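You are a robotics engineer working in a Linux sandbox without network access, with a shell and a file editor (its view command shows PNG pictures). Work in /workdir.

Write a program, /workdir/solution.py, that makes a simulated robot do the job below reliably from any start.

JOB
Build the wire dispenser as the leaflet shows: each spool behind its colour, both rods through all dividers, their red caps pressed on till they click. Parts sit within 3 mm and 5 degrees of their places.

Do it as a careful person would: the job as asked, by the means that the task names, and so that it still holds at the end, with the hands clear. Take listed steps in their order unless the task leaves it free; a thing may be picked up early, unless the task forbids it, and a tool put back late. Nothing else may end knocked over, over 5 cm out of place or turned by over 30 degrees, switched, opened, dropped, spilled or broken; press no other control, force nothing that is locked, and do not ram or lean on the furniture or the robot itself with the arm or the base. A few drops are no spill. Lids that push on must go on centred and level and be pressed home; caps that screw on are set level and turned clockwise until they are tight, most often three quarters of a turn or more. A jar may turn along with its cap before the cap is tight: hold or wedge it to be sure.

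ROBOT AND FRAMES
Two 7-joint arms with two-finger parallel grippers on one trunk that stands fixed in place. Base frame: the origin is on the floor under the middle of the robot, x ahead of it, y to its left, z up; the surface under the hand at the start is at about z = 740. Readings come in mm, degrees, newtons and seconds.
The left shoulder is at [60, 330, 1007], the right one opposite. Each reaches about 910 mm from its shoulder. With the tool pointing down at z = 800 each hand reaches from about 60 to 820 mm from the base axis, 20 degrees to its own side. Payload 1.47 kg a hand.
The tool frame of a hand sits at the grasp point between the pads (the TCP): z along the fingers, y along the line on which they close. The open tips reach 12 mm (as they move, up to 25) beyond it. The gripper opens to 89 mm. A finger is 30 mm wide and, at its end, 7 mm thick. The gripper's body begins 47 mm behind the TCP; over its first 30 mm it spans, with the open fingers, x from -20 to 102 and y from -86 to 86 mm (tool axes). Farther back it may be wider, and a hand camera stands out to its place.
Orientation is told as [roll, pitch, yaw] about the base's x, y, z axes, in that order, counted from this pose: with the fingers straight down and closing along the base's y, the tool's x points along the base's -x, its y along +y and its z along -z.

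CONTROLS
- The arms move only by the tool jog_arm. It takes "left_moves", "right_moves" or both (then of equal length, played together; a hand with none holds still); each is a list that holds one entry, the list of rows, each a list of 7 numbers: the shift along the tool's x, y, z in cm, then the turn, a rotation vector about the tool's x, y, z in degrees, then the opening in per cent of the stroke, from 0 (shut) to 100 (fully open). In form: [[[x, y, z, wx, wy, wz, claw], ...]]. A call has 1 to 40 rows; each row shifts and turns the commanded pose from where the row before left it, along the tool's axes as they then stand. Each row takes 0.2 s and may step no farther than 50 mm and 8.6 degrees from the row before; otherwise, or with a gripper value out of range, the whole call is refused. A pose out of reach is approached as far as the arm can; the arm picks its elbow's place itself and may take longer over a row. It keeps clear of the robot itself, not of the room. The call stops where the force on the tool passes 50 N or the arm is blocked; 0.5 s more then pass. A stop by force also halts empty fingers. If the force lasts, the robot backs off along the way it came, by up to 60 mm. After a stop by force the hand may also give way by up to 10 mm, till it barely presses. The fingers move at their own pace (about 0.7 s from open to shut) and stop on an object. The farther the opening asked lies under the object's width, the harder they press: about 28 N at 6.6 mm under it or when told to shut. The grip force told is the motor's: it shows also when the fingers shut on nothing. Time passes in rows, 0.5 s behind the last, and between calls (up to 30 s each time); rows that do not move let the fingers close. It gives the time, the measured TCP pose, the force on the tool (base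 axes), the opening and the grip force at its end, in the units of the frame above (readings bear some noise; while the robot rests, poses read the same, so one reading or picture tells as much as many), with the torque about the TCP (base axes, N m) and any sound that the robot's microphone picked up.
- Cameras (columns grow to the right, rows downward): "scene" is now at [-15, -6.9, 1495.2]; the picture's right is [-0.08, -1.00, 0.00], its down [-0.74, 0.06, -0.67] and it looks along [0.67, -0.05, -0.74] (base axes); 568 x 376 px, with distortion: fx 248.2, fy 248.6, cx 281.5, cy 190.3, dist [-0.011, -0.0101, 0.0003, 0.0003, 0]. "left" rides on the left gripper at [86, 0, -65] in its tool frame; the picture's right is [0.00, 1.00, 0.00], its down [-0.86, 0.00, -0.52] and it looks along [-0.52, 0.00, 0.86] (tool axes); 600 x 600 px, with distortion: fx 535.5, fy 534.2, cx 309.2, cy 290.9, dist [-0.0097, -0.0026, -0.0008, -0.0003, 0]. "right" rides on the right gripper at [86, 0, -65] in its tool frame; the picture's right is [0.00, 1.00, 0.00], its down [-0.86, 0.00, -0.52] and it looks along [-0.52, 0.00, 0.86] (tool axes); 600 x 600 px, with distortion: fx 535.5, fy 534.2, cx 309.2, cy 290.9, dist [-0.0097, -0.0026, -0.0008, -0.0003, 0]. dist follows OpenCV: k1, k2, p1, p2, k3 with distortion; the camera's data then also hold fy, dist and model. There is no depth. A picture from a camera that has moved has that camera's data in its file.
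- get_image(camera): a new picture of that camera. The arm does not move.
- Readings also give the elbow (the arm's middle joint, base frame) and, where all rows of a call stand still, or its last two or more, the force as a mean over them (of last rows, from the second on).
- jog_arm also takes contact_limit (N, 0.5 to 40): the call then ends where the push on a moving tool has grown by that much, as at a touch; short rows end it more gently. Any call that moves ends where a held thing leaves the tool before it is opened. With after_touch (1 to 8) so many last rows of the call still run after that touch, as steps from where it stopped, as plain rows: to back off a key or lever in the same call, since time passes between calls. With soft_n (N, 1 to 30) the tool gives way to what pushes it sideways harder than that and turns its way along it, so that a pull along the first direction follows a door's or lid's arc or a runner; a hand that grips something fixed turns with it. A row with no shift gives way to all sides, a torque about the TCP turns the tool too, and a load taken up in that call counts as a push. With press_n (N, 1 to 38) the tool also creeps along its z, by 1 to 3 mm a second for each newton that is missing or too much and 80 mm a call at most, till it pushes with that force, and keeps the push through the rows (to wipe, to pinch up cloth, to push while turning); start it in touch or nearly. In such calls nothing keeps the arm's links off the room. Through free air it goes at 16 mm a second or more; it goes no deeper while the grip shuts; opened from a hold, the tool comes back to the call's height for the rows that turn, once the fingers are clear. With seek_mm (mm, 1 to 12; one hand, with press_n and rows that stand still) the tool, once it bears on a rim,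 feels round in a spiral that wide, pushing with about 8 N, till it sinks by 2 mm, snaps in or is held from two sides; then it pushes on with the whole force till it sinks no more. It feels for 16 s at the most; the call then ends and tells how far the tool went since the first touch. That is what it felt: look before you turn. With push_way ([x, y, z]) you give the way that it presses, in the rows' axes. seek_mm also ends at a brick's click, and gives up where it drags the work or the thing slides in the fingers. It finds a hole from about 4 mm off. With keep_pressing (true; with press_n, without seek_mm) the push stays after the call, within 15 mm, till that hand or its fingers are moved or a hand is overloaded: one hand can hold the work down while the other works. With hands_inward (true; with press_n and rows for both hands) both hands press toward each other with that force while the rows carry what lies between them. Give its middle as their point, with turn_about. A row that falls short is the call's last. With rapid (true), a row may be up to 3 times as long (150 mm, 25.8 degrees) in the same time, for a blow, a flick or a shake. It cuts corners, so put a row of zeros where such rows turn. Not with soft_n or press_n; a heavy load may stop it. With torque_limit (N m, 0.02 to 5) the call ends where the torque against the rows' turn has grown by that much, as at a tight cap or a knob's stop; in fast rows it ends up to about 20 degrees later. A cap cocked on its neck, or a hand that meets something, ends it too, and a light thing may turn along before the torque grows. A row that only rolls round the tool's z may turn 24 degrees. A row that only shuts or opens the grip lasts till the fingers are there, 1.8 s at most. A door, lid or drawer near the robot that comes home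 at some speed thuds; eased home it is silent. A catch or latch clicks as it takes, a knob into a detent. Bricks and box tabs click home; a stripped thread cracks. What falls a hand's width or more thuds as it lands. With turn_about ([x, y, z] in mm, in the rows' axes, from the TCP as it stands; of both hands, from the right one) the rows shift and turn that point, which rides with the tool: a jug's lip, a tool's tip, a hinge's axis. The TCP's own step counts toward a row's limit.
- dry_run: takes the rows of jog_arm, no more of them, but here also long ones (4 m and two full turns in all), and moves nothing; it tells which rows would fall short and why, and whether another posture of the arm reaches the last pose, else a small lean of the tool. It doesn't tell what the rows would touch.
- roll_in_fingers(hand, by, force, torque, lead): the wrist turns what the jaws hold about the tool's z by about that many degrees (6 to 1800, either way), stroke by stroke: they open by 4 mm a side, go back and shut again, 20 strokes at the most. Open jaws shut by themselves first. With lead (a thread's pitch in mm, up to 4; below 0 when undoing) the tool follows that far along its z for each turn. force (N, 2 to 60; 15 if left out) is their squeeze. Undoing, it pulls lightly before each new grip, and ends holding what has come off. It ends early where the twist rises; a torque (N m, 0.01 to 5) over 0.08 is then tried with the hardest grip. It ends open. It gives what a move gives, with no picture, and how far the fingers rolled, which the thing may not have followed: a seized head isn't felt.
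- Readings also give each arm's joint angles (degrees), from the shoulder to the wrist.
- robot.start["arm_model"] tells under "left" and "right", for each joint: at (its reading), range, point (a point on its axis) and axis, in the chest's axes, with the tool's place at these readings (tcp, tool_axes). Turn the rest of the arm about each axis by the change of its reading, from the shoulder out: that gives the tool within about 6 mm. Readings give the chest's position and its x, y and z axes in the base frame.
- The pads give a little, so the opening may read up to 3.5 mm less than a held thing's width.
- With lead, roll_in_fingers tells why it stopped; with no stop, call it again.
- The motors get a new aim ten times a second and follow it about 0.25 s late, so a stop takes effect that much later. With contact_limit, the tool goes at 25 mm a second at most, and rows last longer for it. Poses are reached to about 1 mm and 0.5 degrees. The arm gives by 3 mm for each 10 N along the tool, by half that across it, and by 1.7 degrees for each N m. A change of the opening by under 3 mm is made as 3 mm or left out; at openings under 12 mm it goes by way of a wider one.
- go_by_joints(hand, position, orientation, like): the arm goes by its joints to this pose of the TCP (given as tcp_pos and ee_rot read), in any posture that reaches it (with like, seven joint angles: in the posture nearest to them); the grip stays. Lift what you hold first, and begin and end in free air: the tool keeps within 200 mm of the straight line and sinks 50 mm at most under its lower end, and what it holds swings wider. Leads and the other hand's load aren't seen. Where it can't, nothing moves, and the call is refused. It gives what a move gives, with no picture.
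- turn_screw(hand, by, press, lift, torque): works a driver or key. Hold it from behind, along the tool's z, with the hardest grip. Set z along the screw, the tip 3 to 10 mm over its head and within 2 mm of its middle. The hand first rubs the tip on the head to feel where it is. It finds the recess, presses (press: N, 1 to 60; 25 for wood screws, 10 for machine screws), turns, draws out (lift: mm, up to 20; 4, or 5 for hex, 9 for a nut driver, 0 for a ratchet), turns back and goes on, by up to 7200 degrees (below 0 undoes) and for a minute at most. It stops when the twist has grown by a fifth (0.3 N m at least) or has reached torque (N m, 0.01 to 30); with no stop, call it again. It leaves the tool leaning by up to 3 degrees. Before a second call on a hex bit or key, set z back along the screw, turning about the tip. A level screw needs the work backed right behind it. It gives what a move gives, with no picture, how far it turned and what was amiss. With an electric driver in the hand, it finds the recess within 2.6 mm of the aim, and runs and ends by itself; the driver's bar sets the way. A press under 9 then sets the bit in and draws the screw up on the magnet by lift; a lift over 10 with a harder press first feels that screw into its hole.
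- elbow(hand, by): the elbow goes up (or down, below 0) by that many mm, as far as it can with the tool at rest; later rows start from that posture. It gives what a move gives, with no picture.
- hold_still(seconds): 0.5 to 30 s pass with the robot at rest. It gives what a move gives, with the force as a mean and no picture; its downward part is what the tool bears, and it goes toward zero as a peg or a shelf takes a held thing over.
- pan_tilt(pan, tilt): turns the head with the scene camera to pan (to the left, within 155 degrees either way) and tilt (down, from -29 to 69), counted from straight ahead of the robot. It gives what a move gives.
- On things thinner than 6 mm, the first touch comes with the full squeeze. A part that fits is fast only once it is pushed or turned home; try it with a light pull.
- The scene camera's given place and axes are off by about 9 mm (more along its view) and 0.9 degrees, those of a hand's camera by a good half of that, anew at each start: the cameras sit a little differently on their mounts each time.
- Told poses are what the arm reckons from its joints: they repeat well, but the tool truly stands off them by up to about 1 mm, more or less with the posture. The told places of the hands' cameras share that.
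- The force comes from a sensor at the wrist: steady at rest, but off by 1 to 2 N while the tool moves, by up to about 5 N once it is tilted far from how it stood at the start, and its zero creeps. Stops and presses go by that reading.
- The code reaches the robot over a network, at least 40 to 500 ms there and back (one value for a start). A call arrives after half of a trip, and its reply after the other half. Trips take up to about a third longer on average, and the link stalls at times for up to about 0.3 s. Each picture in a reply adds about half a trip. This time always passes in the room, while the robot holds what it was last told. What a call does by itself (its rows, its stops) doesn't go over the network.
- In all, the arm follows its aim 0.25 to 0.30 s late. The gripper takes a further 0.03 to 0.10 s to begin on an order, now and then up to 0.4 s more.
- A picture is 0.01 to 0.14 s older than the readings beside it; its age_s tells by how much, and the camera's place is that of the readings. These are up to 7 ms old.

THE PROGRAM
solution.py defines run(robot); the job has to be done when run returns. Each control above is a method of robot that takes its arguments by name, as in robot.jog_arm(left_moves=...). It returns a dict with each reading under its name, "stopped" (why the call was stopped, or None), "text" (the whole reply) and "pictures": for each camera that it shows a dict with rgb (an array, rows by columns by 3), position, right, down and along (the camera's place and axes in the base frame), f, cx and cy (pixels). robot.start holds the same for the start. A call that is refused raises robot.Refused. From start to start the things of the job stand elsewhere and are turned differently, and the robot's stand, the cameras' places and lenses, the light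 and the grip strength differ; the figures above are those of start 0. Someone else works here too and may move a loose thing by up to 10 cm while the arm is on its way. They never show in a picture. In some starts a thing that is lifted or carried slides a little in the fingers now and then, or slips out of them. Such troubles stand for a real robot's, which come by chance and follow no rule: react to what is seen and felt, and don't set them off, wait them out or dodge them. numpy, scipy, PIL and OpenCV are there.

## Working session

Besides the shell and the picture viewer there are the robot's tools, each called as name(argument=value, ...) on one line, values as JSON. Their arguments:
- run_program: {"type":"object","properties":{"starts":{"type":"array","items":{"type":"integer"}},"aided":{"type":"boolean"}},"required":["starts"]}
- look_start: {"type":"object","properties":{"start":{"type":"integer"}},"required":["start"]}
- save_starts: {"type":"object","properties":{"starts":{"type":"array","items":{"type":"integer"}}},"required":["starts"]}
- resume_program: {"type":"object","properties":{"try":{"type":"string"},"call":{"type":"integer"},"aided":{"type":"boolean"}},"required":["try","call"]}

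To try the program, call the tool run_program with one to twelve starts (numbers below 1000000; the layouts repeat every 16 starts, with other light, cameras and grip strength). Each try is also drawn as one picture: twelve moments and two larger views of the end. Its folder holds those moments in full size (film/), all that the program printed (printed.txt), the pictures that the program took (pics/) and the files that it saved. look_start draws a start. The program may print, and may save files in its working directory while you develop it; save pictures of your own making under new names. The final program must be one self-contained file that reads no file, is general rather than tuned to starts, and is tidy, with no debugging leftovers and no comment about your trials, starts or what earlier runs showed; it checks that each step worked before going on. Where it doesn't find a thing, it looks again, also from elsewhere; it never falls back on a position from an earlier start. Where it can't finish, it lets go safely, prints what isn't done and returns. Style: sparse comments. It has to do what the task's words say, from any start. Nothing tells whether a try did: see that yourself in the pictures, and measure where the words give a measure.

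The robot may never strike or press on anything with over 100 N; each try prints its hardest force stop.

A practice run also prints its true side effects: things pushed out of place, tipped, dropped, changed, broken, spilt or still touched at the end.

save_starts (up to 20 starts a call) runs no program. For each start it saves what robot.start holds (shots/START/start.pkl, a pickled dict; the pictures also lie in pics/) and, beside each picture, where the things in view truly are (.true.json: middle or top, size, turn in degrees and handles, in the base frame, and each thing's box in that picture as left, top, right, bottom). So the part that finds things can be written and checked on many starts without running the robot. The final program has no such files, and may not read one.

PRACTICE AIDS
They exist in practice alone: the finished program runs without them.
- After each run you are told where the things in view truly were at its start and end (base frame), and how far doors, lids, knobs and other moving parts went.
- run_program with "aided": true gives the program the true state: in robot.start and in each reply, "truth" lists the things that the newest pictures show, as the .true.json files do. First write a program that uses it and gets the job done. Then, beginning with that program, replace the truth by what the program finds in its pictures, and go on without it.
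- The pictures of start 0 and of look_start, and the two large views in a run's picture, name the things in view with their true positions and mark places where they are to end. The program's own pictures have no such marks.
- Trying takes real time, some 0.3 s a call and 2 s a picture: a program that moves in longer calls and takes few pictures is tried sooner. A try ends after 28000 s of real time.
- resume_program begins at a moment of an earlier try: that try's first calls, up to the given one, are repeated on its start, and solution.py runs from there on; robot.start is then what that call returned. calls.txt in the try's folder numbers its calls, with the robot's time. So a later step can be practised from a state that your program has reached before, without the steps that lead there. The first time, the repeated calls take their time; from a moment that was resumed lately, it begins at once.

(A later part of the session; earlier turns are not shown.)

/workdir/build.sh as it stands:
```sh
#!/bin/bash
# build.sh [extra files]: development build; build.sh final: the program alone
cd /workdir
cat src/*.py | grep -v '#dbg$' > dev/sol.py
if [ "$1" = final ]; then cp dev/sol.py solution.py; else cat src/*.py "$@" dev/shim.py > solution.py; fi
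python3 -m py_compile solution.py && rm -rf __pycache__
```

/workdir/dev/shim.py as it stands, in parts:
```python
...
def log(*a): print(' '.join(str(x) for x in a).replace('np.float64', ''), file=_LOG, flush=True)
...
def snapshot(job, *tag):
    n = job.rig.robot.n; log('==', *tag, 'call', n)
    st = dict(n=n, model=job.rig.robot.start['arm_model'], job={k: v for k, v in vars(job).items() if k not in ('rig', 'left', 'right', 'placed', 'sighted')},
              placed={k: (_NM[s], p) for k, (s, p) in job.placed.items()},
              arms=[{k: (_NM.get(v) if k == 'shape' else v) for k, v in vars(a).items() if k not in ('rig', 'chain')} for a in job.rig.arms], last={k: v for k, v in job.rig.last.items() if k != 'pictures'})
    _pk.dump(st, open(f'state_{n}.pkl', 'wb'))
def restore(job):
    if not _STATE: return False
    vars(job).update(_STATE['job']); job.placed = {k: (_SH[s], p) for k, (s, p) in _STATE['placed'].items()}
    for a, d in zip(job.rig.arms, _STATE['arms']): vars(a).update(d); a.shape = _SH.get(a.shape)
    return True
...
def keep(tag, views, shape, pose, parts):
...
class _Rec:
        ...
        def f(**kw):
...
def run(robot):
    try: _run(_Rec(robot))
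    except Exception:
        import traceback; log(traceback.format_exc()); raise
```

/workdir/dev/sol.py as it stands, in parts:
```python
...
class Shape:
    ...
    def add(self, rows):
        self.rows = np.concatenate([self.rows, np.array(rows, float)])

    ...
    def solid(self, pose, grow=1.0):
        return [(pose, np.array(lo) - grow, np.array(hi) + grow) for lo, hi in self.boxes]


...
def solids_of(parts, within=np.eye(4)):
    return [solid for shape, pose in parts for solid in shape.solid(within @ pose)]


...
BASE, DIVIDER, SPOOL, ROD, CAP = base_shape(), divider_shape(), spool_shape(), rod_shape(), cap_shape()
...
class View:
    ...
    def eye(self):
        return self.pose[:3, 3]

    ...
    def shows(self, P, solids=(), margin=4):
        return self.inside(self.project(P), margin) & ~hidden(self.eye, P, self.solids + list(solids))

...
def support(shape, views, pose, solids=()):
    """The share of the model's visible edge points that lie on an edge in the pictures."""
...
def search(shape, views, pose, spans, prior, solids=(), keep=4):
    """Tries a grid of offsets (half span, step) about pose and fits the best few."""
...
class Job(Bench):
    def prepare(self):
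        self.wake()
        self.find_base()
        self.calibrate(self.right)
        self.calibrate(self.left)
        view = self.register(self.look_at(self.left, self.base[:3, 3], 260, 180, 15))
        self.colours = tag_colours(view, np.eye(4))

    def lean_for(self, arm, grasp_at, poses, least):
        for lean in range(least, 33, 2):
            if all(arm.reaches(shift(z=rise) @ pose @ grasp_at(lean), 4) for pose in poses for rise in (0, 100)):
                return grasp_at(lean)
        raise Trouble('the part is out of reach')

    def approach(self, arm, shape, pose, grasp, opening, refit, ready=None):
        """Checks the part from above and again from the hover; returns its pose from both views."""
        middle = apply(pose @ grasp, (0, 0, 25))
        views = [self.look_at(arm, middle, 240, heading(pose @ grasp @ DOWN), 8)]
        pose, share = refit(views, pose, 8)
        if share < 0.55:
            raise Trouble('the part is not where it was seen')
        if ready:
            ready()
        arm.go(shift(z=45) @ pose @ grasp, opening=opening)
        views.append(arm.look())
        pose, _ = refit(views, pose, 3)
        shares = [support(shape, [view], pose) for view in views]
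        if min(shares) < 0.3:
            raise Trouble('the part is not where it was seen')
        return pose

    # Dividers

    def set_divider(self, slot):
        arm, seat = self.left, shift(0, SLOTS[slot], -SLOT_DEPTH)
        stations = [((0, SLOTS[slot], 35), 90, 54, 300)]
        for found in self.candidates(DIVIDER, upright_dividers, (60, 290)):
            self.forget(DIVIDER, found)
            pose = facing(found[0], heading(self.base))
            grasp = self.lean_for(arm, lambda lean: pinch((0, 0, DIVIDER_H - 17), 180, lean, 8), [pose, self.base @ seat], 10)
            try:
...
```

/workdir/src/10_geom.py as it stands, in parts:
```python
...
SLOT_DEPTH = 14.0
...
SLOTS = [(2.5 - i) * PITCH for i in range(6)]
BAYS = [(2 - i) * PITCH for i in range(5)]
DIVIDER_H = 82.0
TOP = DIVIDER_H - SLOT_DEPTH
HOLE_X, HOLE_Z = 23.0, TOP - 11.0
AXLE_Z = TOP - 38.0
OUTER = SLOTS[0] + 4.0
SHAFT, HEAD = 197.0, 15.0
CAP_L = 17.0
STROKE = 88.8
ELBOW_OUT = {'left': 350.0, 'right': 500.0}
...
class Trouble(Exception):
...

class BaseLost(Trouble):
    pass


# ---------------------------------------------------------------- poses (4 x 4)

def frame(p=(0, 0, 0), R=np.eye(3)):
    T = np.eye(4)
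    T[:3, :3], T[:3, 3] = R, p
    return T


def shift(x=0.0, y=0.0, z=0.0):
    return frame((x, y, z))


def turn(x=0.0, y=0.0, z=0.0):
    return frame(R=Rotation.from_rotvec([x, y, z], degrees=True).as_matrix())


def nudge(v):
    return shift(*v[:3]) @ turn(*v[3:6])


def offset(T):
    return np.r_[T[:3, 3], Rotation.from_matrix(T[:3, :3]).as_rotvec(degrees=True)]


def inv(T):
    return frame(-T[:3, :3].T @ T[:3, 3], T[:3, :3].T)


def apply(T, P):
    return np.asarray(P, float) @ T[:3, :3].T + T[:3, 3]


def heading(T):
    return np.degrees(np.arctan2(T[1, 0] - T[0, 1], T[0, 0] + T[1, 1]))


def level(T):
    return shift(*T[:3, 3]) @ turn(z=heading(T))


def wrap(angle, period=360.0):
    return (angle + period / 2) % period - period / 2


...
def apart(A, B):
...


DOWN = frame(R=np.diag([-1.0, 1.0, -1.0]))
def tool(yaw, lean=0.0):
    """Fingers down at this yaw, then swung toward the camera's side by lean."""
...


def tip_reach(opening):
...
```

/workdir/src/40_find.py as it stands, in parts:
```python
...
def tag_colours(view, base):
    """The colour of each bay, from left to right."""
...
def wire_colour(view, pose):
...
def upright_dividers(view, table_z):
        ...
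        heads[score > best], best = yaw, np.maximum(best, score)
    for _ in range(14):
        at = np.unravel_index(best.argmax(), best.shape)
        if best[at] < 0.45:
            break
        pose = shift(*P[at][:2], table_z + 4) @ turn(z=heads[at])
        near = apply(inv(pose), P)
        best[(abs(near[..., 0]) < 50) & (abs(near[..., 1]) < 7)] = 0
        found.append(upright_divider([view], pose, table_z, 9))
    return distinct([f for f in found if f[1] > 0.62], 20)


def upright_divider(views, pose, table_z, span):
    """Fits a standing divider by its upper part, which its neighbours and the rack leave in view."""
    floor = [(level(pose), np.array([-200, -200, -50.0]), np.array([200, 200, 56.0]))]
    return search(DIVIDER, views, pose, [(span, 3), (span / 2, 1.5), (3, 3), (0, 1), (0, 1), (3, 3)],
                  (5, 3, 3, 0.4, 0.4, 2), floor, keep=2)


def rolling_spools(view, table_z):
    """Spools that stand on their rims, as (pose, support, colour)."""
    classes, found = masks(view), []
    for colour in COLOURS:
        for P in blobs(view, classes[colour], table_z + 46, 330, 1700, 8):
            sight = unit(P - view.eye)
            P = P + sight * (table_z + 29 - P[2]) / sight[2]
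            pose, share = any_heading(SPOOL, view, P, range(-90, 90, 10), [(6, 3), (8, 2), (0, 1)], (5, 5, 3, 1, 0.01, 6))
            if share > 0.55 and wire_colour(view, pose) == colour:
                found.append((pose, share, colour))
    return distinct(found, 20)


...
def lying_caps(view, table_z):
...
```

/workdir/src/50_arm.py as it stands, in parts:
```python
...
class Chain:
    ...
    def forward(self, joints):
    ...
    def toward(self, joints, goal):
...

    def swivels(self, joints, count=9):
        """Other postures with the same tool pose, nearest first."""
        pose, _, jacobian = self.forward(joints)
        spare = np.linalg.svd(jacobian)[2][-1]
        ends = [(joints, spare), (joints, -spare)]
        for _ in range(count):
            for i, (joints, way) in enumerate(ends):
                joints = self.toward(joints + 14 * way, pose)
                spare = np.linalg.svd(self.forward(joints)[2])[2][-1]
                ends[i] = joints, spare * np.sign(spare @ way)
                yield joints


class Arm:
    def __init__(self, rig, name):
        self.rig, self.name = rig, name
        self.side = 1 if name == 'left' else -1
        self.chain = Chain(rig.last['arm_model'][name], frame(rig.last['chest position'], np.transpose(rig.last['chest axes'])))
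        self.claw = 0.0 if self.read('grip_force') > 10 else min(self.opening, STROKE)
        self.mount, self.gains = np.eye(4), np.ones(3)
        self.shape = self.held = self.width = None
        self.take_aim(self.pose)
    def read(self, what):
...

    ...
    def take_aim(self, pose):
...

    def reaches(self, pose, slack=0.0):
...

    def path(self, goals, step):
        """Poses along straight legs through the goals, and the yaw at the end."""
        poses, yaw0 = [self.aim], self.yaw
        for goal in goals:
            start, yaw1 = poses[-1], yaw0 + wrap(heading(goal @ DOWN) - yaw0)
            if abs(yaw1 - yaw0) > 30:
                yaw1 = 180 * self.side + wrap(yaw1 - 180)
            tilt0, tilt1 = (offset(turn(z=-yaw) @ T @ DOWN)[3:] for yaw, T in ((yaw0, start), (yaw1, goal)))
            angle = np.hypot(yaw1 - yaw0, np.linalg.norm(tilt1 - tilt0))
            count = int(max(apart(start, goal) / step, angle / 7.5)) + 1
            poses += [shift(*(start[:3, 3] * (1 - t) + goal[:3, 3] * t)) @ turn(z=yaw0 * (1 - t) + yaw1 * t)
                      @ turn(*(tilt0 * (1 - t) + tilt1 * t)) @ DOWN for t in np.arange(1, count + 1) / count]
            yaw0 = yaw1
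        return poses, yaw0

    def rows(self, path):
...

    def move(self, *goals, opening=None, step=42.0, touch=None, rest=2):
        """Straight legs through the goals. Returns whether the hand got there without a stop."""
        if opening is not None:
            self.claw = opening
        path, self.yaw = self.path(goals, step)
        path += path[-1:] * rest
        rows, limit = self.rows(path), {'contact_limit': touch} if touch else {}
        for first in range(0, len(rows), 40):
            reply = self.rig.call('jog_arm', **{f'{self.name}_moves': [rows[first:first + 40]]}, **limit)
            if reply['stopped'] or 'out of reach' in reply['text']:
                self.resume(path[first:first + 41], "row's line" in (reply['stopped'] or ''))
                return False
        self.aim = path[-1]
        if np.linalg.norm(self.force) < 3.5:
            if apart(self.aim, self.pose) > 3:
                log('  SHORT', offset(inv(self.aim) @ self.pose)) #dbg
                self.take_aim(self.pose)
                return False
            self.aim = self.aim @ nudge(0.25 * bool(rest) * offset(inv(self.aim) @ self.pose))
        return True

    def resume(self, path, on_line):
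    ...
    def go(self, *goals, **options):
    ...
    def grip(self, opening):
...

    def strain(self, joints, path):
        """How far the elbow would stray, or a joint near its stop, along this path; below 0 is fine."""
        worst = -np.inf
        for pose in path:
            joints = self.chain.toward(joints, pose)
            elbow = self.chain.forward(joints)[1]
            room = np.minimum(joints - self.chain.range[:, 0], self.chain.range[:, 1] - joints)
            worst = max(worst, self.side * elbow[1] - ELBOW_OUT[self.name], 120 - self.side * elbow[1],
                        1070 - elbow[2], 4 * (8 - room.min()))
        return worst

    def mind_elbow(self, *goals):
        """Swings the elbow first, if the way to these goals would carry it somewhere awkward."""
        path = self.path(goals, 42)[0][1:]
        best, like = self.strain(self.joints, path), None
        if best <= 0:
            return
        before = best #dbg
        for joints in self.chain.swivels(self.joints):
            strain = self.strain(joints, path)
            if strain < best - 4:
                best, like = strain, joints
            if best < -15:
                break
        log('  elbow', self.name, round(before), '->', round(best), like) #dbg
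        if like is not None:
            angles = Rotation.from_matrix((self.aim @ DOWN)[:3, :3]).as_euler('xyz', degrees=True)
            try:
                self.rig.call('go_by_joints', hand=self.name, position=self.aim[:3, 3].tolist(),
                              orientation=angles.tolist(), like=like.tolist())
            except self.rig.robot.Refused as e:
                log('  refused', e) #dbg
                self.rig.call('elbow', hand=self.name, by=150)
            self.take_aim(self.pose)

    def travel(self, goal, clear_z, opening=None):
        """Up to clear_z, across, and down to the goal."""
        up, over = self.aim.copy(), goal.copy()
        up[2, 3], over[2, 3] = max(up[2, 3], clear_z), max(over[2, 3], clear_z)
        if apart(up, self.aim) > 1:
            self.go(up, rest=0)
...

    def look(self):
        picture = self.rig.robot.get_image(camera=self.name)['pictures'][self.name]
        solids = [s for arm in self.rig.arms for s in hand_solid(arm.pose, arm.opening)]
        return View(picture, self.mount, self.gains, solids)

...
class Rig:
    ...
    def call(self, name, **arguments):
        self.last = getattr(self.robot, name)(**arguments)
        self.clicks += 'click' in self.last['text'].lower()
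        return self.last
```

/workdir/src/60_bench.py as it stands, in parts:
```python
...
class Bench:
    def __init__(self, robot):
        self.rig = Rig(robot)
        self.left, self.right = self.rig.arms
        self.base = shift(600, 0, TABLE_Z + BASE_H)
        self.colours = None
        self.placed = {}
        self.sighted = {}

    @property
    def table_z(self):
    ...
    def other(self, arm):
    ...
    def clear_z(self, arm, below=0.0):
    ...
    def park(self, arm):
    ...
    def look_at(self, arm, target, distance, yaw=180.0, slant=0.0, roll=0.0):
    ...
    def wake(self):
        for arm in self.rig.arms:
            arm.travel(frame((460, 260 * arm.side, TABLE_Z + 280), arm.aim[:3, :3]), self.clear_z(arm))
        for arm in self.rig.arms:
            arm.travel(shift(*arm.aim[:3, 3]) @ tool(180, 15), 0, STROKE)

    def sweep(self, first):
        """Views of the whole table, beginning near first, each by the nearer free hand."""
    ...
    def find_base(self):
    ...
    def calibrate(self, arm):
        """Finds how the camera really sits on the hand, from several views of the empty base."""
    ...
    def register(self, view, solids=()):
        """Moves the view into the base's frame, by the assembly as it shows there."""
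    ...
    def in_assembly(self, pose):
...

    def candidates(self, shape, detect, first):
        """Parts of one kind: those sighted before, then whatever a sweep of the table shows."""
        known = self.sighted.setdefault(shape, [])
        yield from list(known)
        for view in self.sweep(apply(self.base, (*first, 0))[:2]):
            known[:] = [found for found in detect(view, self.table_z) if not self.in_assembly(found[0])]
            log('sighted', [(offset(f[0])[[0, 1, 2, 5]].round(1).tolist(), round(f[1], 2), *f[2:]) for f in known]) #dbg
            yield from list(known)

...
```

```bash
cd /workdir && python3 - <<'E'
p='/workdir/src/50_arm.py'; s=open(p).read()
i=s.index("    def swivels("); j=s.index("class Arm:")
s=s[:i]+'''    def swivel(self, joints, way):
        """Postures with the same tool pose, in small steps of the elbow one way round."""
        pose, last, out = self.forward(joints)[0], None, []
        for _ in range(12):
            spare = np.linalg.svd(self.forward(joints)[2])[2][-1]
            last = spare * (way if last is None else np.sign(spare @ last))
            joints = self.toward(joints + 12 * last, pose)
            out.append(joints)
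        return out


'''+s[j:]
i=s.index("    def strain("); j=s.index("    def look(")
s=s[:i]+'''    def strain(self, joints, path):
        """How far the elbow would stray, or a joint near its stop, along this path; below 0 is fine."""
        worst = -np.inf
        for pose in path:
            joints = self.chain.toward(joints, pose)
            room = np.minimum(joints - self.chain.range[:, 0], self.chain.range[:, 1] - joints)
            worst = max(worst, self.side * self.chain.forward(joints)[1][1] - ELBOW_OUT[self.name],
                        abs(joints[2]) - 45, 4 * (8 - room.min()))
        return worst

    def mind_elbow(self, path):
        """Swings the elbow first, if this path would carry it toward the wall or a joint's stop."""
        now = self.strain(self.joints, path)
        if now <= 0:
            return
        swings = [postures[:n + 1] for postures in (self.chain.swivel(self.joints, way) for way in (1, -1))
                  for n in range(len(postures))]
        best, swing = min(((self.strain(s[-1], path) + len(s), s) for s in swings), key=lambda s: s[0])
        log('  elbow', self.name, round(now), '->', round(best), len(swing), swing[-1].round()) #dbg
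        if best > now - 3:
            return
        angles = Rotation.from_matrix((self.aim @ DOWN)[:3, :3]).as_euler('xyz', degrees=True)
        for like in swing[::-3][::-1]:
            try:
                self.rig.call('go_by_joints', hand=self.name, position=self.aim[:3, 3].tolist(),
                              orientation=angles.tolist(), like=like.tolist())
            except self.rig.robot.Refused:
                log('  refused') #dbg
                break
        self.take_aim(self.pose)

    def travel(self, goal, clear_z=0.0, opening=None):
        """Up to clear_z, across, and down to the goal."""
        up, over = self.aim.copy(), goal.copy()
        up[2, 3], over[2, 3] = max(up[2, 3], clear_z), max(over[2, 3], clear_z)
        if apart(up, self.aim) > 1:
            self.go(up, rest=0)
        across = self.path([over], 40)[0][1:]
        legs = [across[first:first + 7] for first in range(0, len(across), 7)]
        if apart(over, goal) > 1:
            legs[-1].append(goal)
        for leg in legs:
            self.mind_elbow(leg)
            self.go(*leg, opening=opening, rest=2 * (leg is legs[-1]))

'''+s[j:]
s=s.replace("np.linalg.norm(tilt1 - tilt0))\n            count = int(max(apart(start, goal) / step, angle / 7.5)) + 1","np.linalg.norm(tilt1 - tilt0))\n            count = int(max(apart(start, goal) / step, angle / min(8.0, max(2.0, step / 5.2)))) + 1")
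s=s.replace('''        self.clicks += 'click' in self.last['text'].lower()
        return self.last
''','''        self.clicks += 'click' in self.last['text'].lower()
        return self.last

    def together(self, goals, step, rest=2):
        """Moves both hands in one call. Returns whether it ran without a stop."""
        count = int(max(apart(arm.aim, goal) for arm, goal in zip(self.arms, goals)) / step) + 1
        moves = {}
        for arm, goal in zip(self.arms, goals):
            way = offset(inv(arm.aim) @ goal)
            path = [arm.aim @ nudge(way * min(n / count, 1)) for n in range(count + rest + 1)]
            moves[f'{arm.name}_moves'] = [arm.rows(path)]
        stopped = self.call('jog_arm', **moves)['stopped']
        for arm, goal in zip(self.arms, goals):
            arm.take_aim(arm.pose if stopped else goal)
        return not stopped
''')
open(p,'w').write(s)

p='/workdir/src/60_bench.py'; s=open(p).read()
i=s.index("    def candidates(")
s=s[:i]+'''    def prepare(self):
        self.wake()
        for arm in (self.right, self.left):
            for _ in range(4):
                try:
                    if arm is self.right or _:
                        self.find_base()
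                    self.calibrate(arm)
                    break
                except BaseLost:
                    continue
            else:
                raise Trouble('the cameras could not be checked against the base')
        self.colours = tag_colours(self.view_of(self.left, (0, 0, 0), 260, 180, 15), np.eye(4))
        log('colours', self.colours) #dbg

    def view_of(self, arm, target, distance, yaw, slant, roll=0.0, solids=()):
        """A view of the assembly, in the base's frame."""
        view = self.look_at(arm, apply(self.base, target), distance, heading(self.base) + yaw, slant, roll)
        return self.register(view, [(self.base @ pose, lo, hi) for pose, lo, hi in solids])

    def hold(self, arm, shape, pose, grasp, width):
        """Goes down to the grasp, shuts, and checks the width of what the fingers met."""
        goal = pose @ grasp
        arm.go(shift(z=14) @ goal, step=12, rest=0)
        if not arm.move(goal, step=2.5, touch=5):
            short = arm.pose[2, 3] - goal[2, 3]
            arm.go(shift(z=1.2 if short < 3 else 50) @ arm.aim)
            if short >= 3:
                raise Trouble('the fingers met something on the way down')
        opening = arm.claw
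        arm.grip(0.0)
        if not width - 3.5 < arm.opening < width + 2:
            arm.grip(opening)
            arm.go(shift(z=50) @ arm.aim)
            raise Trouble('the fingers did not close on the part')
        arm.shape, arm.held, arm.width = shape, inv(arm.pose) @ pose, arm.opening

    def let_go(self, arm, opening, rise=45.0):
        arm.shape = arm.held = None
        arm.grip(opening)
        arm.go(shift(z=rise) @ arm.aim, step=15)

    def measure(self, arm, stations, spans, prior, own=True):
        """Finds how the part sits in the hand, relative to the base, from both hands' cameras."""
        watcher, views = self.other(arm), []
        for station in stations:
            goal = self.station(watcher, *station)
            if apart(watcher.aim, goal) > 12:
                watcher.travel(goal, self.clear_z(watcher), STROKE)
            views.append(self.register(watcher.look(), arm.shape.solid(arm.pose @ arm.held, 4)))
        if own:
            views.append(self.register(arm.look(), arm.shape.solid(arm.pose @ arm.held, 4)))
        guess, solids = self.load_at(arm), solids_of(self.parts)
        pose, share = search(arm.shape, views, guess, spans, prior, solids, 2)
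        log('   held', offset(inv(guess) @ pose), 'at', offset(pose), [round(support(arm.shape, [v], pose, solids), 2) for v in views]) #dbg
        keep('measure', views, arm.shape, pose, self.parts) #dbg
        if share < 0.5:
            raise Trouble('the held part is not where it should be')
        arm.held = inv(arm.pose) @ self.base @ pose

    def aim_for(self, arm, pose):
        return self.base @ pose @ inv(arm.held)

    def load_at(self, arm):
        return inv(self.base) @ arm.pose @ arm.held
'''
s=s.replace("        self.sighted = {}\n","        self.sighted = {}\n        self.dropped_at = None\n")
s=s.replace("arm.travel(shift(*arm.aim[:3, 3]) @ tool(180, 15), 0, STROKE)","arm.travel(shift(*arm.aim[:3, 3]) @ tool(180, 15), opening=STROKE)")
open(p,'w').write(s)

p='/workdir/src/50_arm.py'; s=open(p).read()
s=s.replace('''            if reply['stopped'] or 'out of reach' in reply['text']:
                self.resume(path[first:first + 41], "row's line" in (reply['stopped'] or ''))
                return False
''','''            stopped = reply['stopped'] or 'out of reach' in reply['text']
            if stopped:
                self.resume(path[first:first + 41], "row's line" in reply['text'])
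            if self.shape and self.opening < self.width - 2.5:
                raise Slipped(self)
            if stopped:
                return False
''')
open(p,'w').write(s)
p='/workdir/src/10_geom.py'; s=open(p).read()
s=s.replace('''class BaseLost(Trouble):
    pass
''','''class BaseLost(Trouble):
    pass


class Slipped(Trouble):
    def __init__(self, arm):
        super().__init__(f'a part slipped out of the {arm.name} hand')
''')
open(p,'w').write(s)
E
cat > src/70_job.py <<'E'


# ---------------------------------------------------------------- the steps of the leaflet

JIGGLE = [(0, 0), (0, 0), (1, 0), (-1, 0), (0, 1), (0, -1), (1, 1), (-1, -1), (1, -1), (-1, 1)]


def facing(pose, yaw):
    """The same part, turned by half a turn if that brings its heading nearer to yaw."""
    return pose @ turn(z=180) if abs(wrap(heading(pose) - yaw)) > 90 else pose


def pinch(point, yaw, lean, opening):
    """The tool pose, in a part's frame, that puts the fingertips at this point."""
    return shift(*point) @ tool(yaw, lean) @ shift(z=-tip_reach(opening))


def pusher(end, side):
    """Shut fingers whose edge touches this point of a rod's axis, from the left (1) or the right (-1)."""
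    return pinch(np.add(end, (0, 15 * side, -8)), 180 + 90 * side, 0, 0)


class Step:
    """One part on its way to its seat, which is given in the base's frame."""
    least_lean = 0

    def __init__(self, bench, name, seat, hand):
        self.bench, self.name, self.seat = bench, name, seat
        self.arm = getattr(bench, hand)
        self.watcher = bench.other(self.arm)

    def wanted(self, found):
        return True

    def candidates(self):
        """Parts of this kind: those sighted before, then whatever a sweep of the table shows."""
        bench = self.bench
        known = bench.sighted.setdefault(self.shape, [])
        first = apply(bench.base, (*self.stock, 0)) if bench.dropped_at is None else bench.dropped_at
        views = bench.sweep(first[:2])
        while True:
            for found in sorted(known, key=lambda f: apart(f[0], bench.base)):
                if self.wanted(found):
                    known[:] = [other for other in known if other is not found]
                    yield found[0]
            view = next(views, None)
            if view is None:
                return
            known[:] = [found for found in self.detect(view, bench.table_z) if not bench.in_assembly(found[0])]
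            log('sighted', [(offset(f[0])[[0, 1, 2, 5]].round(1).tolist(), round(f[1], 2), *f[2:]) for f in known]) #dbg

    def grasp_for(self, pose):
        for lean in range(self.least_lean, 33, 2):
            grasp = pinch(self.point, self.yaw, lean, self.width)
            places = pose, self.bench.base @ self.seat
            if all(self.arm.reaches(shift(z=rise) @ at @ grasp, 4) for at in places for rise in (0, 100)):
                return grasp
        raise Trouble('the part is out of reach')

    def refit(self, views, pose, span):
        raise NotImplementedError

    def approach(self, pose):
        """Checks the part from above and again from the hover; returns its pose and the grasp."""
        bench, arm = self.bench, self.arm
        at = pose @ self.grasp_for(pose)
        views = [bench.look_at(arm, apply(at, (0, 0, 25)), 230, heading(at @ DOWN), 8)]
        pose, share = self.refit(views, pose, 8)
        log('  near', offset(pose), round(share, 2)) #dbg
        if share < 0.55:
            raise Trouble('the part is not where it was seen')
        grasp = self.grasp_for(pose)
        if apart(pose, bench.base) > 200:
            self.watcher.travel(bench.station(self.watcher, *self.stations[0]), bench.clear_z(self.watcher), STROKE)
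        arm.travel(shift(z=45) @ pose @ grasp, opening=self.width + 11)
        views.append(arm.look())
        pose, _ = self.refit(views, pose, 3)
        shares = [support(self.shape, [view], pose, self.hiding(pose)) for view in views]
        log('  hover', offset(pose), np.round(shares, 2)) #dbg
        keep('approach', views, self.shape, pose, []) #dbg
        if min(shares) < 0.4:
            raise Trouble('the part is not where it was seen')
        return level(pose), grasp

    def hiding(self, pose):
        return []

    def fetch(self):
        for pose in self.candidates():
            try:
                pose, grasp = self.approach(self.upright(pose))
            except Trouble as trouble:
                log('  !', trouble) #dbg
                continue
            self.bench.dropped_at = None
            self.bench.hold(self.arm, self.shape, pose, grasp, self.width)
            self.arm.go(shift(z=18) @ self.arm.aim, step=6, rest=0)
            return
        raise Trouble('the part was not found')

    def upright(self, pose):
        return facing(level(pose), heading(self.bench.base))

    def at(self, x=0.0, y=0.0, z=0.0):
        """The tool pose that holds the part so far off its seat."""
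        return self.bench.aim_for(self.arm, self.seat @ shift(x, y, z))

    def off_seat(self):
        return (inv(self.seat) @ self.bench.load_at(self.arm))[:3, 3]

    def measure(self):
        self.bench.measure(self.arm, self.stations, self.spans, self.prior, own=self.shape is not ROD)

    def seen_near_seat(self, views, middle, spans, prior):
        """The part's offset from its seat, or None if it does not show there."""
        solids = solids_of(self.bench.parts)
        pose, share = search(self.shape, views, self.seat @ shift(*middle), spans, prior, solids, 3)
        log('   seated', offset(inv(self.seat) @ pose), round(share, 2)) #dbg
        keep('seated', views, self.shape, pose, self.bench.parts) #dbg
        return offset(inv(self.seat) @ pose) if share > 0.55 else None


class DividerStep(Step):
    shape, width, point, yaw, least_lean, stock = DIVIDER, 8, (0, 0, DIVIDER_H - 17), 180, 10, (60, 290)
    detect = staticmethod(upright_dividers)
    spans, prior = [(4, 2), (0, 1), (4, 2), (0, 1), (4, 2), (0, 1)], (4, 1.5, 4, 0.5, 4, 0.7)

    def __init__(self, bench, slot):
        super().__init__(bench, f'divider {slot + 1}', shift(0, SLOTS[slot], -SLOT_DEPTH), 'left')
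        self.stations = [((0, SLOTS[slot], 35), 90, 54, 300)]

    def refit(self, views, pose, span):
        return upright_divider(views, pose, self.bench.table_z, span)

    def hiding(self, pose):
        return lower_part(pose)

    def insert(self):
        arm = self.arm
        arm.travel(self.at(z=SLOT_DEPTH + 22), self.bench.clear_z(arm, 58))
        self.measure()
        for dx, dy in 0.7 * np.array(JIGGLE):
            arm.go(self.at(z=SLOT_DEPTH + 5), step=8)
            self.measure()
            arm.go(self.at(dx, dy, SLOT_DEPTH + 2.5), step=1.5)
            log('   entry', self.off_seat()) #dbg
            if arm.move(self.at(dx, dy, SLOT_DEPTH - 5), step=1.2, touch=9, rest=1):
                arm.move(self.at(z=-2), step=1.5, touch=6, rest=1)
            log('   ended', self.off_seat()) #dbg
            if self.off_seat()[2] < 3:
                return self.bench.let_go(arm, 19)
        raise Trouble('the divider does not go into its slot')

    def done(self):
        view = self.bench.view_of(self.arm, apply(self.seat, (0, 0, 60)), 220, 180, 22, -8, DIVIDER.solid(self.seat, 3))
        off = self.seen_near_seat([view], (0, 0, 4), [(0, 1), (1, 1), (4, 2), (2, 2), (0, 1), (0, 1)], (1, 1, 5, 2, 2, 0.5))
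        return off is not None and np.linalg.norm(off[:3]) < 2.5 and np.linalg.norm(off[3:]) < 4.5


class SpoolStep(Step):
    shape, width, point, yaw, least_lean, stock = SPOOL, 25, (0, 0, 16), 180, 6, (60, -290)
    detect, refit = staticmethod(rolling_spools), staticmethod(rolling_spool)
    spans, prior = [(4, 2), (0, 1), (4, 2), (0, 1), (0, 1), (0, 1)], (4, 1.5, 4, 0.5, 0.01, 0.7)

    def __init__(self, bench, bay):
        self.colour = bench.colours[bay]
        super().__init__(bench, f'the {self.colour} spool', shift(0, BAYS[bay], AXLE_Z), 'right')
        self.stations = [((0, BAYS[bay], 70), 270, 54, 300)]

    def wanted(self, found):
        return found[2] == self.colour

    def insert(self):
        arm, bench, rim = self.arm, self.bench, TOP + 25 - AXLE_Z
        arm.travel(self.at(z=rim + 14), bench.clear_z(arm, 30))
        self.measure()
        for dx, dy in 0.7 * np.array(JIGGLE):
            arm.go(self.at(z=rim + 3), step=8)
            self.measure()
            start = self.at(0, dx or dy, rim)
            arm.go(start, step=1.5)
            log('   entry', self.off_seat()) #dbg
            # The fingers are wider than the bay: they stop just over the dividers, and the notches do the rest.
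            tips = apply(start, [(x, 0, tip_reach(25)) for x in (-15, 15)])[:, 2].min()
            end = shift(z=bench.base[2, 3] + TOP + 1.0 - tips) @ start
            if arm.move(shift(z=-14) @ start, step=1.2, touch=3, rest=1):
                arm.move(end, step=2.5, touch=3)
            log('   ended', self.off_seat()) #dbg
            if arm.pose[2, 3] - end[2, 3] < 4:
                return bench.let_go(arm, 36)
        raise Trouble('the spool does not go into its notches')

    def done(self):
        view = self.bench.view_of(self.arm, self.seat[:3, 3], 220, 180, 28, 0, SPOOL.solid(self.seat))
        off = self.seen_near_seat([view], (0, 0, 8), [(0, 1), (1, 1), (10, 2), (0, 1), (0, 1), (0, 1)], (0.5, 1, 8, 1.5, 0.01, 1))
        return off is not None and abs(off[2]) < 2.8 and wire_colour(view, self.seat @ nudge(off)) == self.colour


class RodStep(Step):
    shape, width, point, yaw, stock = ROD, 6, (0, 70, -7), 90, (-70, -290)
    detect, refit = staticmethod(lying_rods), staticmethod(lying_rod)
    spans, prior = [(1, 1), (4, 2), (3, 1), (2, 0.5), (0, 1), (0, 1)], (2, 4, 4, 3, 0.01, 0.7)

    def __init__(self, bench, x):
        super().__init__(bench, f"the {'rear' if x > 0 else 'front'} rod", shift(x, -OUTER, HOLE_Z - 0.4), 'right')
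        self.stations = [((x, -OUTER - 35, HOLE_Z), 270, 45, 300), ((x, -OUTER - 35, HOLE_Z), 310, 52, 300)]

    def upright(self, pose):
        return level(pose)

    def insert(self):
        arm, bench = self.arm, self.bench
        arm.travel(self.at(y=-35 - SHAFT), self.at()[2, 3])
        arm.go(self.at(y=-16 - SHAFT), step=10)
        self.measure()
        for dx, dz in 1.5 * np.array(JIGGLE):
            arm.go(self.at(y=-7 - SHAFT), step=8)
            self.stations.reverse()
            self.measure()
            self.watcher.travel(bench.station(self.watcher, (0, 20, HOLE_Z), 270, 45))
            arm.go(self.at(dx, -3 - SHAFT, dz), step=1.5)
            log('   entry', self.off_seat()) #dbg
            if arm.move(self.at(dx, 12 - SHAFT, dz), step=1.5, touch=3, rest=1):
                arm.move(self.at(y=94 - SHAFT), step=2.5, touch=3)
            log('   ended', self.off_seat()) #dbg
            out = -self.off_seat()[1]
            if out < SHAFT - 84:
                bench.let_go(arm, 16, 30)
                return self.push_home(out)
        raise Trouble('the rod does not go into its holes')

    def behind_head(self, out):
        return self.bench.base @ pusher(apply(self.seat, (0, -HEAD - out, 0)), -1)

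    def push_home(self, out):
        arm, start = self.arm, self.behind_head(out + 9)
        arm.travel(shift(z=22) @ start, start[2, 3] + 35, 0.0)
        arm.go(start, step=4, touch=4)
        if arm.move(self.behind_head(5), step=3, touch=5):
            arm.move(self.behind_head(-0.7), step=1.5, touch=4)
        back = shift(*(-7 * self.bench.base[:3, 1])) @ arm.aim
        arm.go(back, shift(z=45) @ back, step=10)

    def done(self):
        view = self.bench.view_of(self.arm, apply(self.seat, (0, -10, 0)), 220, 180, 10, 0, ROD.solid(self.seat))
        off = self.seen_near_seat([view], (0, -8, 0), [(1, 1), (10, 1), (0, 1), (0, 1), (0, 1), (0, 1)], (0.7, 5, 0.7, 0.2, 0.01, 0.2))
        return off is not None and abs(off[1]) < 2.8


class CapStep(Step):
    shape, width, point, yaw, stock = CAP, 16, (0, 9, -3.5), 270, (-60, 270)
    detect, refit = staticmethod(lying_caps), staticmethod(lying_cap)
    spans, prior = [(1, 1), (3, 1), (3, 1), (6, 3), (0, 1), (0, 1)], (1.5, 3, 3, 2, 0.01, 0.7)

    def __init__(self, bench, rod):
        super().__init__(bench, f'the cap of {rod.name}', rod.seat @ shift(y=2 * OUTER + CAP_L / 2), 'left')
        self.rod, self.clicked = rod, False
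        self.stations = [(apply(self.seat, (0, -8, 0)), 90, 45, 300)]

    def approach(self, pose):
        view = self.bench.look_at(self.arm, pose[:3, 3], 190, 180, 5)
        near = [found[0] for found in lying_caps(view, self.bench.table_z) if apart(found[0], pose) < 20]
        if not near:
            raise Trouble('the cap is not where it was seen')
        return super().approach(self.upright(near[0]))

    def insert(self):
        arm, bench, tip = self.arm, self.bench, SHAFT - 2 * OUTER
        arm.travel(self.at(y=tip + 14), self.at()[2, 3])
        self.measure()
        arm.go(self.at(y=tip + 6), step=4)
        self.measure()
        backing = self.rod.behind_head(9)
        self.watcher.travel(shift(z=22) @ backing, backing[2, 3] + 35, 0.0)
        self.watcher.go(backing, step=4, touch=4)
        self.watcher.move(self.rod.behind_head(-0.5), step=1.5, touch=3)
        for dx, dz in 1.2 * np.array(JIGGLE):
            arm.go(self.at(dx, tip + 3, dz), step=1.5)
            log('   entry', self.off_seat()) #dbg
            if arm.move(self.at(dx, tip - 5, dz), step=1.0, touch=3):
                arm.move(self.at(y=2), step=1.0, touch=3)
            out = self.off_seat()[1]
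            log('   ended', self.off_seat(), arm.force, self.watcher.force) #dbg
            if out < 7:
                bench.let_go(arm, 26, 30)
                return self.press(out)
        raise Trouble('the cap does not go onto its rod')

    def press(self, out):
        """One hand pushes the cap and the other the rod's head, so that the loose base bears nothing."""
        bench, rig, along = self.bench, self.bench.rig, self.bench.base[:3, 1]
        ends = [bench.base @ pusher(apply(self.seat, (0, CAP_L / 2 + out, 0)), 1), self.rod.behind_head(0)]
        start = shift(*(8 * along)) @ ends[0]
        self.arm.travel(shift(z=22) @ start, start[2, 3] + 30, 0.0)
        self.arm.go(start, step=4, touch=4)
        self.arm.move(ends[0], step=1.5, touch=3)
        clicks = rig.clicks
        for _ in range(30):
            force = max(abs(arm.force @ along) for arm in rig.arms)
            if rig.clicks > clicks or force > 45:
                break
            drift = (self.watcher.pose[:3, 3] - ends[1][:3, 3]) @ along
            goals = []
            for arm, end in zip(rig.arms, ends):
                error = offset(inv(end) @ arm.pose) * (0, 1, 1, 1, 1, 1)
                inward = arm.side * (2.5 if force < 38 else 1.2) + 0.6 * drift
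                goals.append(shift(*(-inward * along)) @ arm.aim @ nudge(-0.7 * error))
            moved = rig.together(goals, 1.5)
            log('   press', [a.force for a in rig.arms], [offset(inv(e) @ a.pose) for a, e in zip(rig.arms, ends)], rig.clicks - clicks) #dbg
            if not moved:
                break
        self.clicked = rig.clicks > clicks
        clear = [shift(*(5 * arm.side * along)) @ end for arm, end in zip(rig.arms, ends)]
        rig.together(clear, 4)
        rig.together([shift(z=50) @ pose for pose in clear], 12)

    def done(self):
        view = self.bench.view_of(self.arm, self.seat[:3, 3], 200, 180, 10, 0, CAP.solid(self.seat))
        off = self.seen_near_seat([view], (0, 4, 0), [(1, 1), (8, 1), (0, 1), (0, 1), (0, 1), (0, 1)], (1, 5, 0.7, 1, 0.01, 1))
        return off is not None and self.clicked and abs(off[1]) < 2.8


def steps_for(bench):
    rods = [RodStep(bench, x) for x in (HOLE_X, -HOLE_X)]
    return [*(DividerStep(bench, slot) for slot in range(len(SLOTS))), *(SpoolStep(bench, bay) for bay in range(len(BAYS))),
            *rods, *(CapStep(bench, rod) for rod in rods)]


def carry_out(bench, step):
    for attempt in range(3):
        try:
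            if not step.arm.shape:
                if attempt and step.done():
                    return
                step.fetch()
            step.insert()
            if step.done():
                return
            raise Trouble('not seated')
        except Slipped as trouble:
            log('  !!', trouble, step.arm.pose[:3, 3]) #dbg
            print('SLIP', step.name, step.arm.pose[:3, 3].round()) #dbg
            bench.dropped_at = step.arm.pose[:3, 3]
            bench.sighted.clear()
            bench.let_go(step.arm, step.width + 11)
    raise Trouble(f'{step.name} could not be put in')


def run(robot):
    bench = Bench(robot)
    if restore(bench): bench.prepare = lambda: None #dbg
    bench.prepare()
    for step in steps_for(bench):
        if step.name not in bench.placed:
            snapshot(bench, step.name) #dbg
            carry_out(bench, step)
            bench.placed[step.name] = step.shape, step.seat
    for arm in bench.rig.arms:
        bench.park(arm)
E
python3 - <<'E'
p='/workdir/src/40_find.py'; s=open(p).read()
i=s.index("def upright_divider(views"); j=s.index("def rolling_spools")
s=s[:i]+'''def lower_part(pose):
    """What its neighbours and the rack may hide of a standing divider."""
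    return [(level(pose), np.array([-200, -200, -50.0]), np.array([200, 200, 56.0]))]


def upright_divider(views, pose, span):
    return search(DIVIDER, views, pose, [(span, 3), (span / 2, 1.5), (3, 3), (0, 1), (0, 1), (3, 3)],
                  (5, 3, 3, 0.4, 0.4, 2), lower_part(pose), keep=2)


'''+s[j:]
s=s.replace("upright_divider([view], pose, table_z, 9)","upright_divider([view], pose, 9)")
open(p,'w').write(s)
p='/workdir/src/70_job.py'; s=open(p).read()
s=s.replace('''    detect = staticmethod(upright_dividers)
''','''    detect, refit = staticmethod(upright_dividers), staticmethod(upright_divider)
''').replace('''    def refit(self, views, pose, span):
        return upright_divider(views, pose, self.bench.table_z, span)

''','').replace('''    def refit(self, views, pose, span):
        raise NotImplementedError

''','')
open(p,'w').write(s)
p='/workdir/dev/shim.py'; s=open(p).read()
s=s.replace("    except Exception:\n        import traceback; log(traceback.format_exc()); raise","    except Exception as e:\n        import traceback; log(traceback.format_exc()); print('FAILED', repr(e))\n        if not isinstance(e, Trouble): raise")
open(p,'w').write(s)
E
./build.sh
```

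```text
(no output)
```

run_program(starts=[11,7,13,2])

```text
start 11: the program ran to its end; ended at 919 s after 521 calls; force stops 0; side effects: none; picture: runs/010_start11/film.png
truly, at the start (base frame, mm): plywood divider middle [698.0, 273.0, 787.0], turned -90.0 degrees; plywood divider middle [698.0, 236.0, 787.0], turned -90.0 degrees; plywood divider middle [698.0, 199.0, 787.0], turned -90.0 degrees; plywood divider middle [698.0, 162.0, 787.0], turned -90.0 degrees; plywood divider middle [698.0, 125.0, 787.0], turned -90.0 degrees; plywood divider middle [698.0, 88.0, 787.0], turned -90.0 degrees; red spool middle [699.0, -460.0, 771.0], turned -180.0 degrees; yellow spool middle [699.0, -310.0, 771.0], turned -180.0 degrees; green spool middle [699.0, -510.0, 771.0], turned -180.0 degrees; blue spool middle [699.0, -360.0, 771.0], turned -180.0 degrees; black spool middle [699.0, -410.0, 771.0], turned -180.0 degrees; locking rod middle [497.0, -405.0, 761.0], turned 0.0 degrees; locking rod middle [539.0, -405.0, 761.0], turned -180.0 degrees; rod cap middle [503.0, 150.0, 758.0], turned -173.0 degrees; rod cap middle [547.0, 150.0, 758.0], turned -173.0 degrees; dispenser base middle [588.0, -120.0, 751.0], turned -90.0 degrees
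truly, at the end (base frame, mm): plywood divider middle [589.0, -206.0, 789.0], turned -90.0 degrees; plywood divider middle [589.0, -172.0, 789.0], turned -90.0 degrees; plywood divider middle [588.0, -137.0, 789.0], turned -90.0 degrees; plywood divider middle [588.0, -102.0, 789.0], turned -90.0 degrees; plywood divider middle [588.0, -67.0, 789.0], turned -90.0 degrees; plywood divider middle [588.0, -33.0, 789.0], turned -90.0 degrees; red spool middle [588.0, -50.0, 792.0], turned -180.0 degrees; yellow spool middle [589.0, -84.0, 792.0], turned -180.0 degrees; green spool middle [589.0, -120.0, 792.0], turned -179.0 degrees; blue spool middle [589.0, -154.0, 792.0], turned -180.0 degrees; black spool middle [589.0, -189.0, 792.0], turned -180.0 degrees; locking rod middle [565.0, -120.0, 818.0], turned 0.0 degrees; locking rod middle [611.0, -119.0, 818.0], turned 180.0 degrees; rod cap middle [503.0, 150.0, 758.0], turned -173.0 degrees; rod cap middle [611.0, -16.0, 818.0], turned 180.0 degrees; dispenser base middle [588.0, -120.0, 751.0], turned -90.0 degrees
FAILED Trouble('not seated')

start 7: the program ran to its end; ended at 476 s after 278 calls; force stops 0; side effects: none; picture: runs/010_start7/film.png
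truly, at the start (base frame, mm): plywood divider middle [698.0, 373.0, 787.0], turned -90.0 degrees; plywood divider middle [698.0, 336.0, 787.0], turned -90.0 degrees; plywood divider middle [698.0, 299.0, 787.0], turned -90.0 degrees; plywood divider middle [698.0, 262.0, 787.0], turned -90.0 degrees; plywood divider middle [698.0, 225.0, 787.0], turned -90.0 degrees; plywood divider middle [698.0, 188.0, 787.0], turned -90.0 degrees; red spool middle [699.0, -360.0, 771.0], turned -180.0 degrees; yellow spool middle [699.0, -210.0, 771.0], turned -180.0 degrees; green spool middle [699.0, -410.0, 771.0], turned -180.0 degrees; blue spool middle [699.0, -260.0, 771.0], turned -180.0 degrees; black spool middle [699.0, -310.0, 771.0], turned -180.0 degrees; locking rod middle [497.0, -305.0, 761.0], turned 0.0 degrees; locking rod middle [539.0, -305.0, 761.0], turned -180.0 degrees; rod cap middle [503.0, 250.0, 758.0], turned -173.0 degrees; rod cap middle [547.0, 250.0, 758.0], turned -173.0 degrees; dispenser base middle [588.0, -20.0, 751.0], turned -90.0 degrees
truly, at the end (base frame, mm): plywood divider middle [588.0, -72.0, 789.0], turned -90.0 degrees; plywood divider middle [588.0, -37.0, 789.0], turned -90.0 degrees; plywood divider middle [588.0, -2.0, 789.0], turned -90.0 degrees; plywood divider middle [588.0, 33.0, 789.0], turned -90.0 degrees; plywood divider middle [582.0, 173.0, 744.0], turned 98.0 degrees; plywood divider middle [588.0, 68.0, 789.0], turned -90.0 degrees; red spool middle [699.0, -360.0, 771.0], turned -180.0 degrees; yellow spool middle [699.0, -210.0, 771.0], turned -180.0 degrees; green spool middle [699.0, -410.0, 771.0], turned -180.0 degrees; blue spool middle [699.0, -260.0, 771.0], turned -180.0 degrees; black spool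 middle [699.0, -310.0, 771.0], turned -180.0 degrees; locking rod middle [497.0, -305.0, 761.0], turned 0.0 degrees; locking rod middle [539.0, -305.0, 761.0], turned -180.0 degrees; rod cap middle [503.0, 250.0, 758.0], turned -173.0 degrees; rod cap middle [547.0, 250.0, 758.0], turned -173.0 degrees; dispenser base middle [588.0, -20.0, 751.0], turned -90.0 degrees
SLIP divider 1 [604.  91. 937.]
SLIP divider 2 [694. 225. 937.]
FAILED Trouble('the fingers did not close on the part')

start 13: the program ran to its end; ended at 707 s after 445 calls; force stops 0; side effects: none; picture: runs/010_start13/film.png
truly, at the start (base frame, mm): plywood divider middle [698.0, 423.0, 787.0], turned -90.0 degrees; plywood divider middle [698.0, 386.0, 787.0], turned -90.0 degrees; plywood divider middle [698.0, 349.0, 787.0], turned -90.0 degrees; plywood divider middle [698.0, 312.0, 787.0], turned -90.0 degrees; plywood divider middle [698.0, 275.0, 787.0], turned -90.0 degrees; plywood divider middle [698.0, 238.0, 787.0], turned -90.0 degrees; red spool middle [699.0, -310.0, 771.0], turned -180.0 degrees; yellow spool middle [699.0, -160.0, 771.0], turned -180.0 degrees; green spool middle [699.0, -360.0, 771.0], turned -180.0 degrees; blue spool middle [699.0, -210.0, 771.0], turned -180.0 degrees; black spool middle [699.0, -260.0, 771.0], turned -180.0 degrees; locking rod middle [497.0, -255.0, 761.0], turned 0.0 degrees; locking rod middle [539.0, -255.0, 761.0], turned -180.0 degrees; rod cap middle [503.0, 300.0, 758.0], turned -173.0 degrees; rod cap middle [547.0, 300.0, 758.0], turned -173.0 degrees; dispenser base middle [588.0, 30.0, 751.0], turned -90.0 degrees
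truly, at the end (base frame, mm): plywood divider middle [588.0, -56.0, 789.0], turned -90.0 degrees; plywood divider middle [589.0, -22.0, 789.0], turned -90.0 degrees; plywood divider middle [589.0, 13.0, 789.0], turned -90.0 degrees; plywood divider middle [588.0, 48.0, 789.0], turned -90.0 degrees; plywood divider middle [588.0, 83.0, 789.0], turned -90.0 degrees; plywood divider middle [588.0, 118.0, 789.0], turned -90.0 degrees; red spool middle [589.0, 100.0, 792.0], turned 180.0 degrees; yellow spool middle [589.0, 65.0, 792.0], turned -180.0 degrees; green spool middle [589.0, 30.0, 792.0], turned -180.0 degrees; blue spool middle [589.0, -4.0, 792.0], turned -180.0 degrees; black spool middle [589.0, -39.0, 792.0], turned -180.0 degrees; locking rod middle [497.0, -255.0, 761.0], turned 0.0 degrees; locking rod middle [612.0, 30.0, 818.0], turned 180.0 degrees; rod cap middle [503.0, 300.0, 758.0], turned -173.0 degrees; rod cap middle [547.0, 300.0, 758.0], turned -173.0 degrees; dispenser base middle [588.0, 30.0, 751.0], turned -90.0 degrees
FAILED Trouble('not seated')

start 2: the program ran to its end; ended at 245 s after 166 calls; force stops 0; side effects: none; picture: runs/010_start2/film.png
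truly, at the start (base frame, mm): plywood divider middle [698.0, 323.0, 787.0], turned -90.0 degrees; plywood divider middle [698.0, 286.0, 787.0], turned -90.0 degrees; plywood divider middle [698.0, 249.0, 787.0], turned -90.0 degrees; plywood divider middle [698.0, 212.0, 787.0], turned -90.0 degrees; plywood divider middle [698.0, 175.0, 787.0], turned -90.0 degrees; plywood divider middle [698.0, 138.0, 787.0], turned -90.0 degrees; red spool middle [699.0, -410.0, 771.0], turned -180.0 degrees; yellow spool middle [699.0, -260.0, 771.0], turned -180.0 degrees; green spool middle [699.0, -460.0, 771.0], turned -180.0 degrees; blue spool middle [699.0, -310.0, 771.0], turned -180.0 degrees; black spool middle [699.0, -360.0, 771.0], turned -180.0 degrees; locking rod middle [497.0, -355.0, 761.0], turned 0.0 degrees; locking rod middle [539.0, -355.0, 761.0], turned -180.0 degrees; rod cap middle [503.0, 200.0, 758.0], turned -173.0 degrees; rod cap middle [547.0, 200.0, 758.0], turned -173.0 degrees; dispenser base middle [588.0, -70.0, 751.0], turned -90.0 degrees
truly, at the end (base frame, mm): plywood divider middle [698.0, 323.0, 787.0], turned -90.0 degrees; plywood divider middle [698.0, 286.0, 787.0], turned -90.0 degrees; plywood divider middle [588.0, -87.0, 789.0], turned -90.0 degrees; plywood divider middle [588.0, -52.0, 789.0], turned -90.0 degrees; plywood divider middle [589.0, -17.0, 789.0], turned -90.0 degrees; plywood divider middle [588.0, 18.0, 789.0], turned -90.0 degrees; red spool middle [699.0, -410.0, 771.0], turned -180.0 degrees; yellow spool middle [699.0, -260.0, 771.0], turned -180.0 degrees; green spool middle [699.0, -460.0, 771.0], turned -180.0 degrees; blue spool middle [699.0, -310.0, 771.0], turned -180.0 degrees; black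 spool middle [699.0, -360.0, 771.0], turned -180.0 degrees; locking rod middle [497.0, -355.0, 761.0], turned 0.0 degrees; locking rod middle [539.0, -355.0, 761.0], turned -180.0 degrees; rod cap middle [503.0, 200.0, 758.0], turned -173.0 degrees; rod cap middle [547.0, 200.0, 758.0], turned -173.0 degrees; dispenser base middle [588.0, -70.0, 751.0], turned -90.0 degrees
FAILED Trouble('the left hand did not get where it was sent')
```

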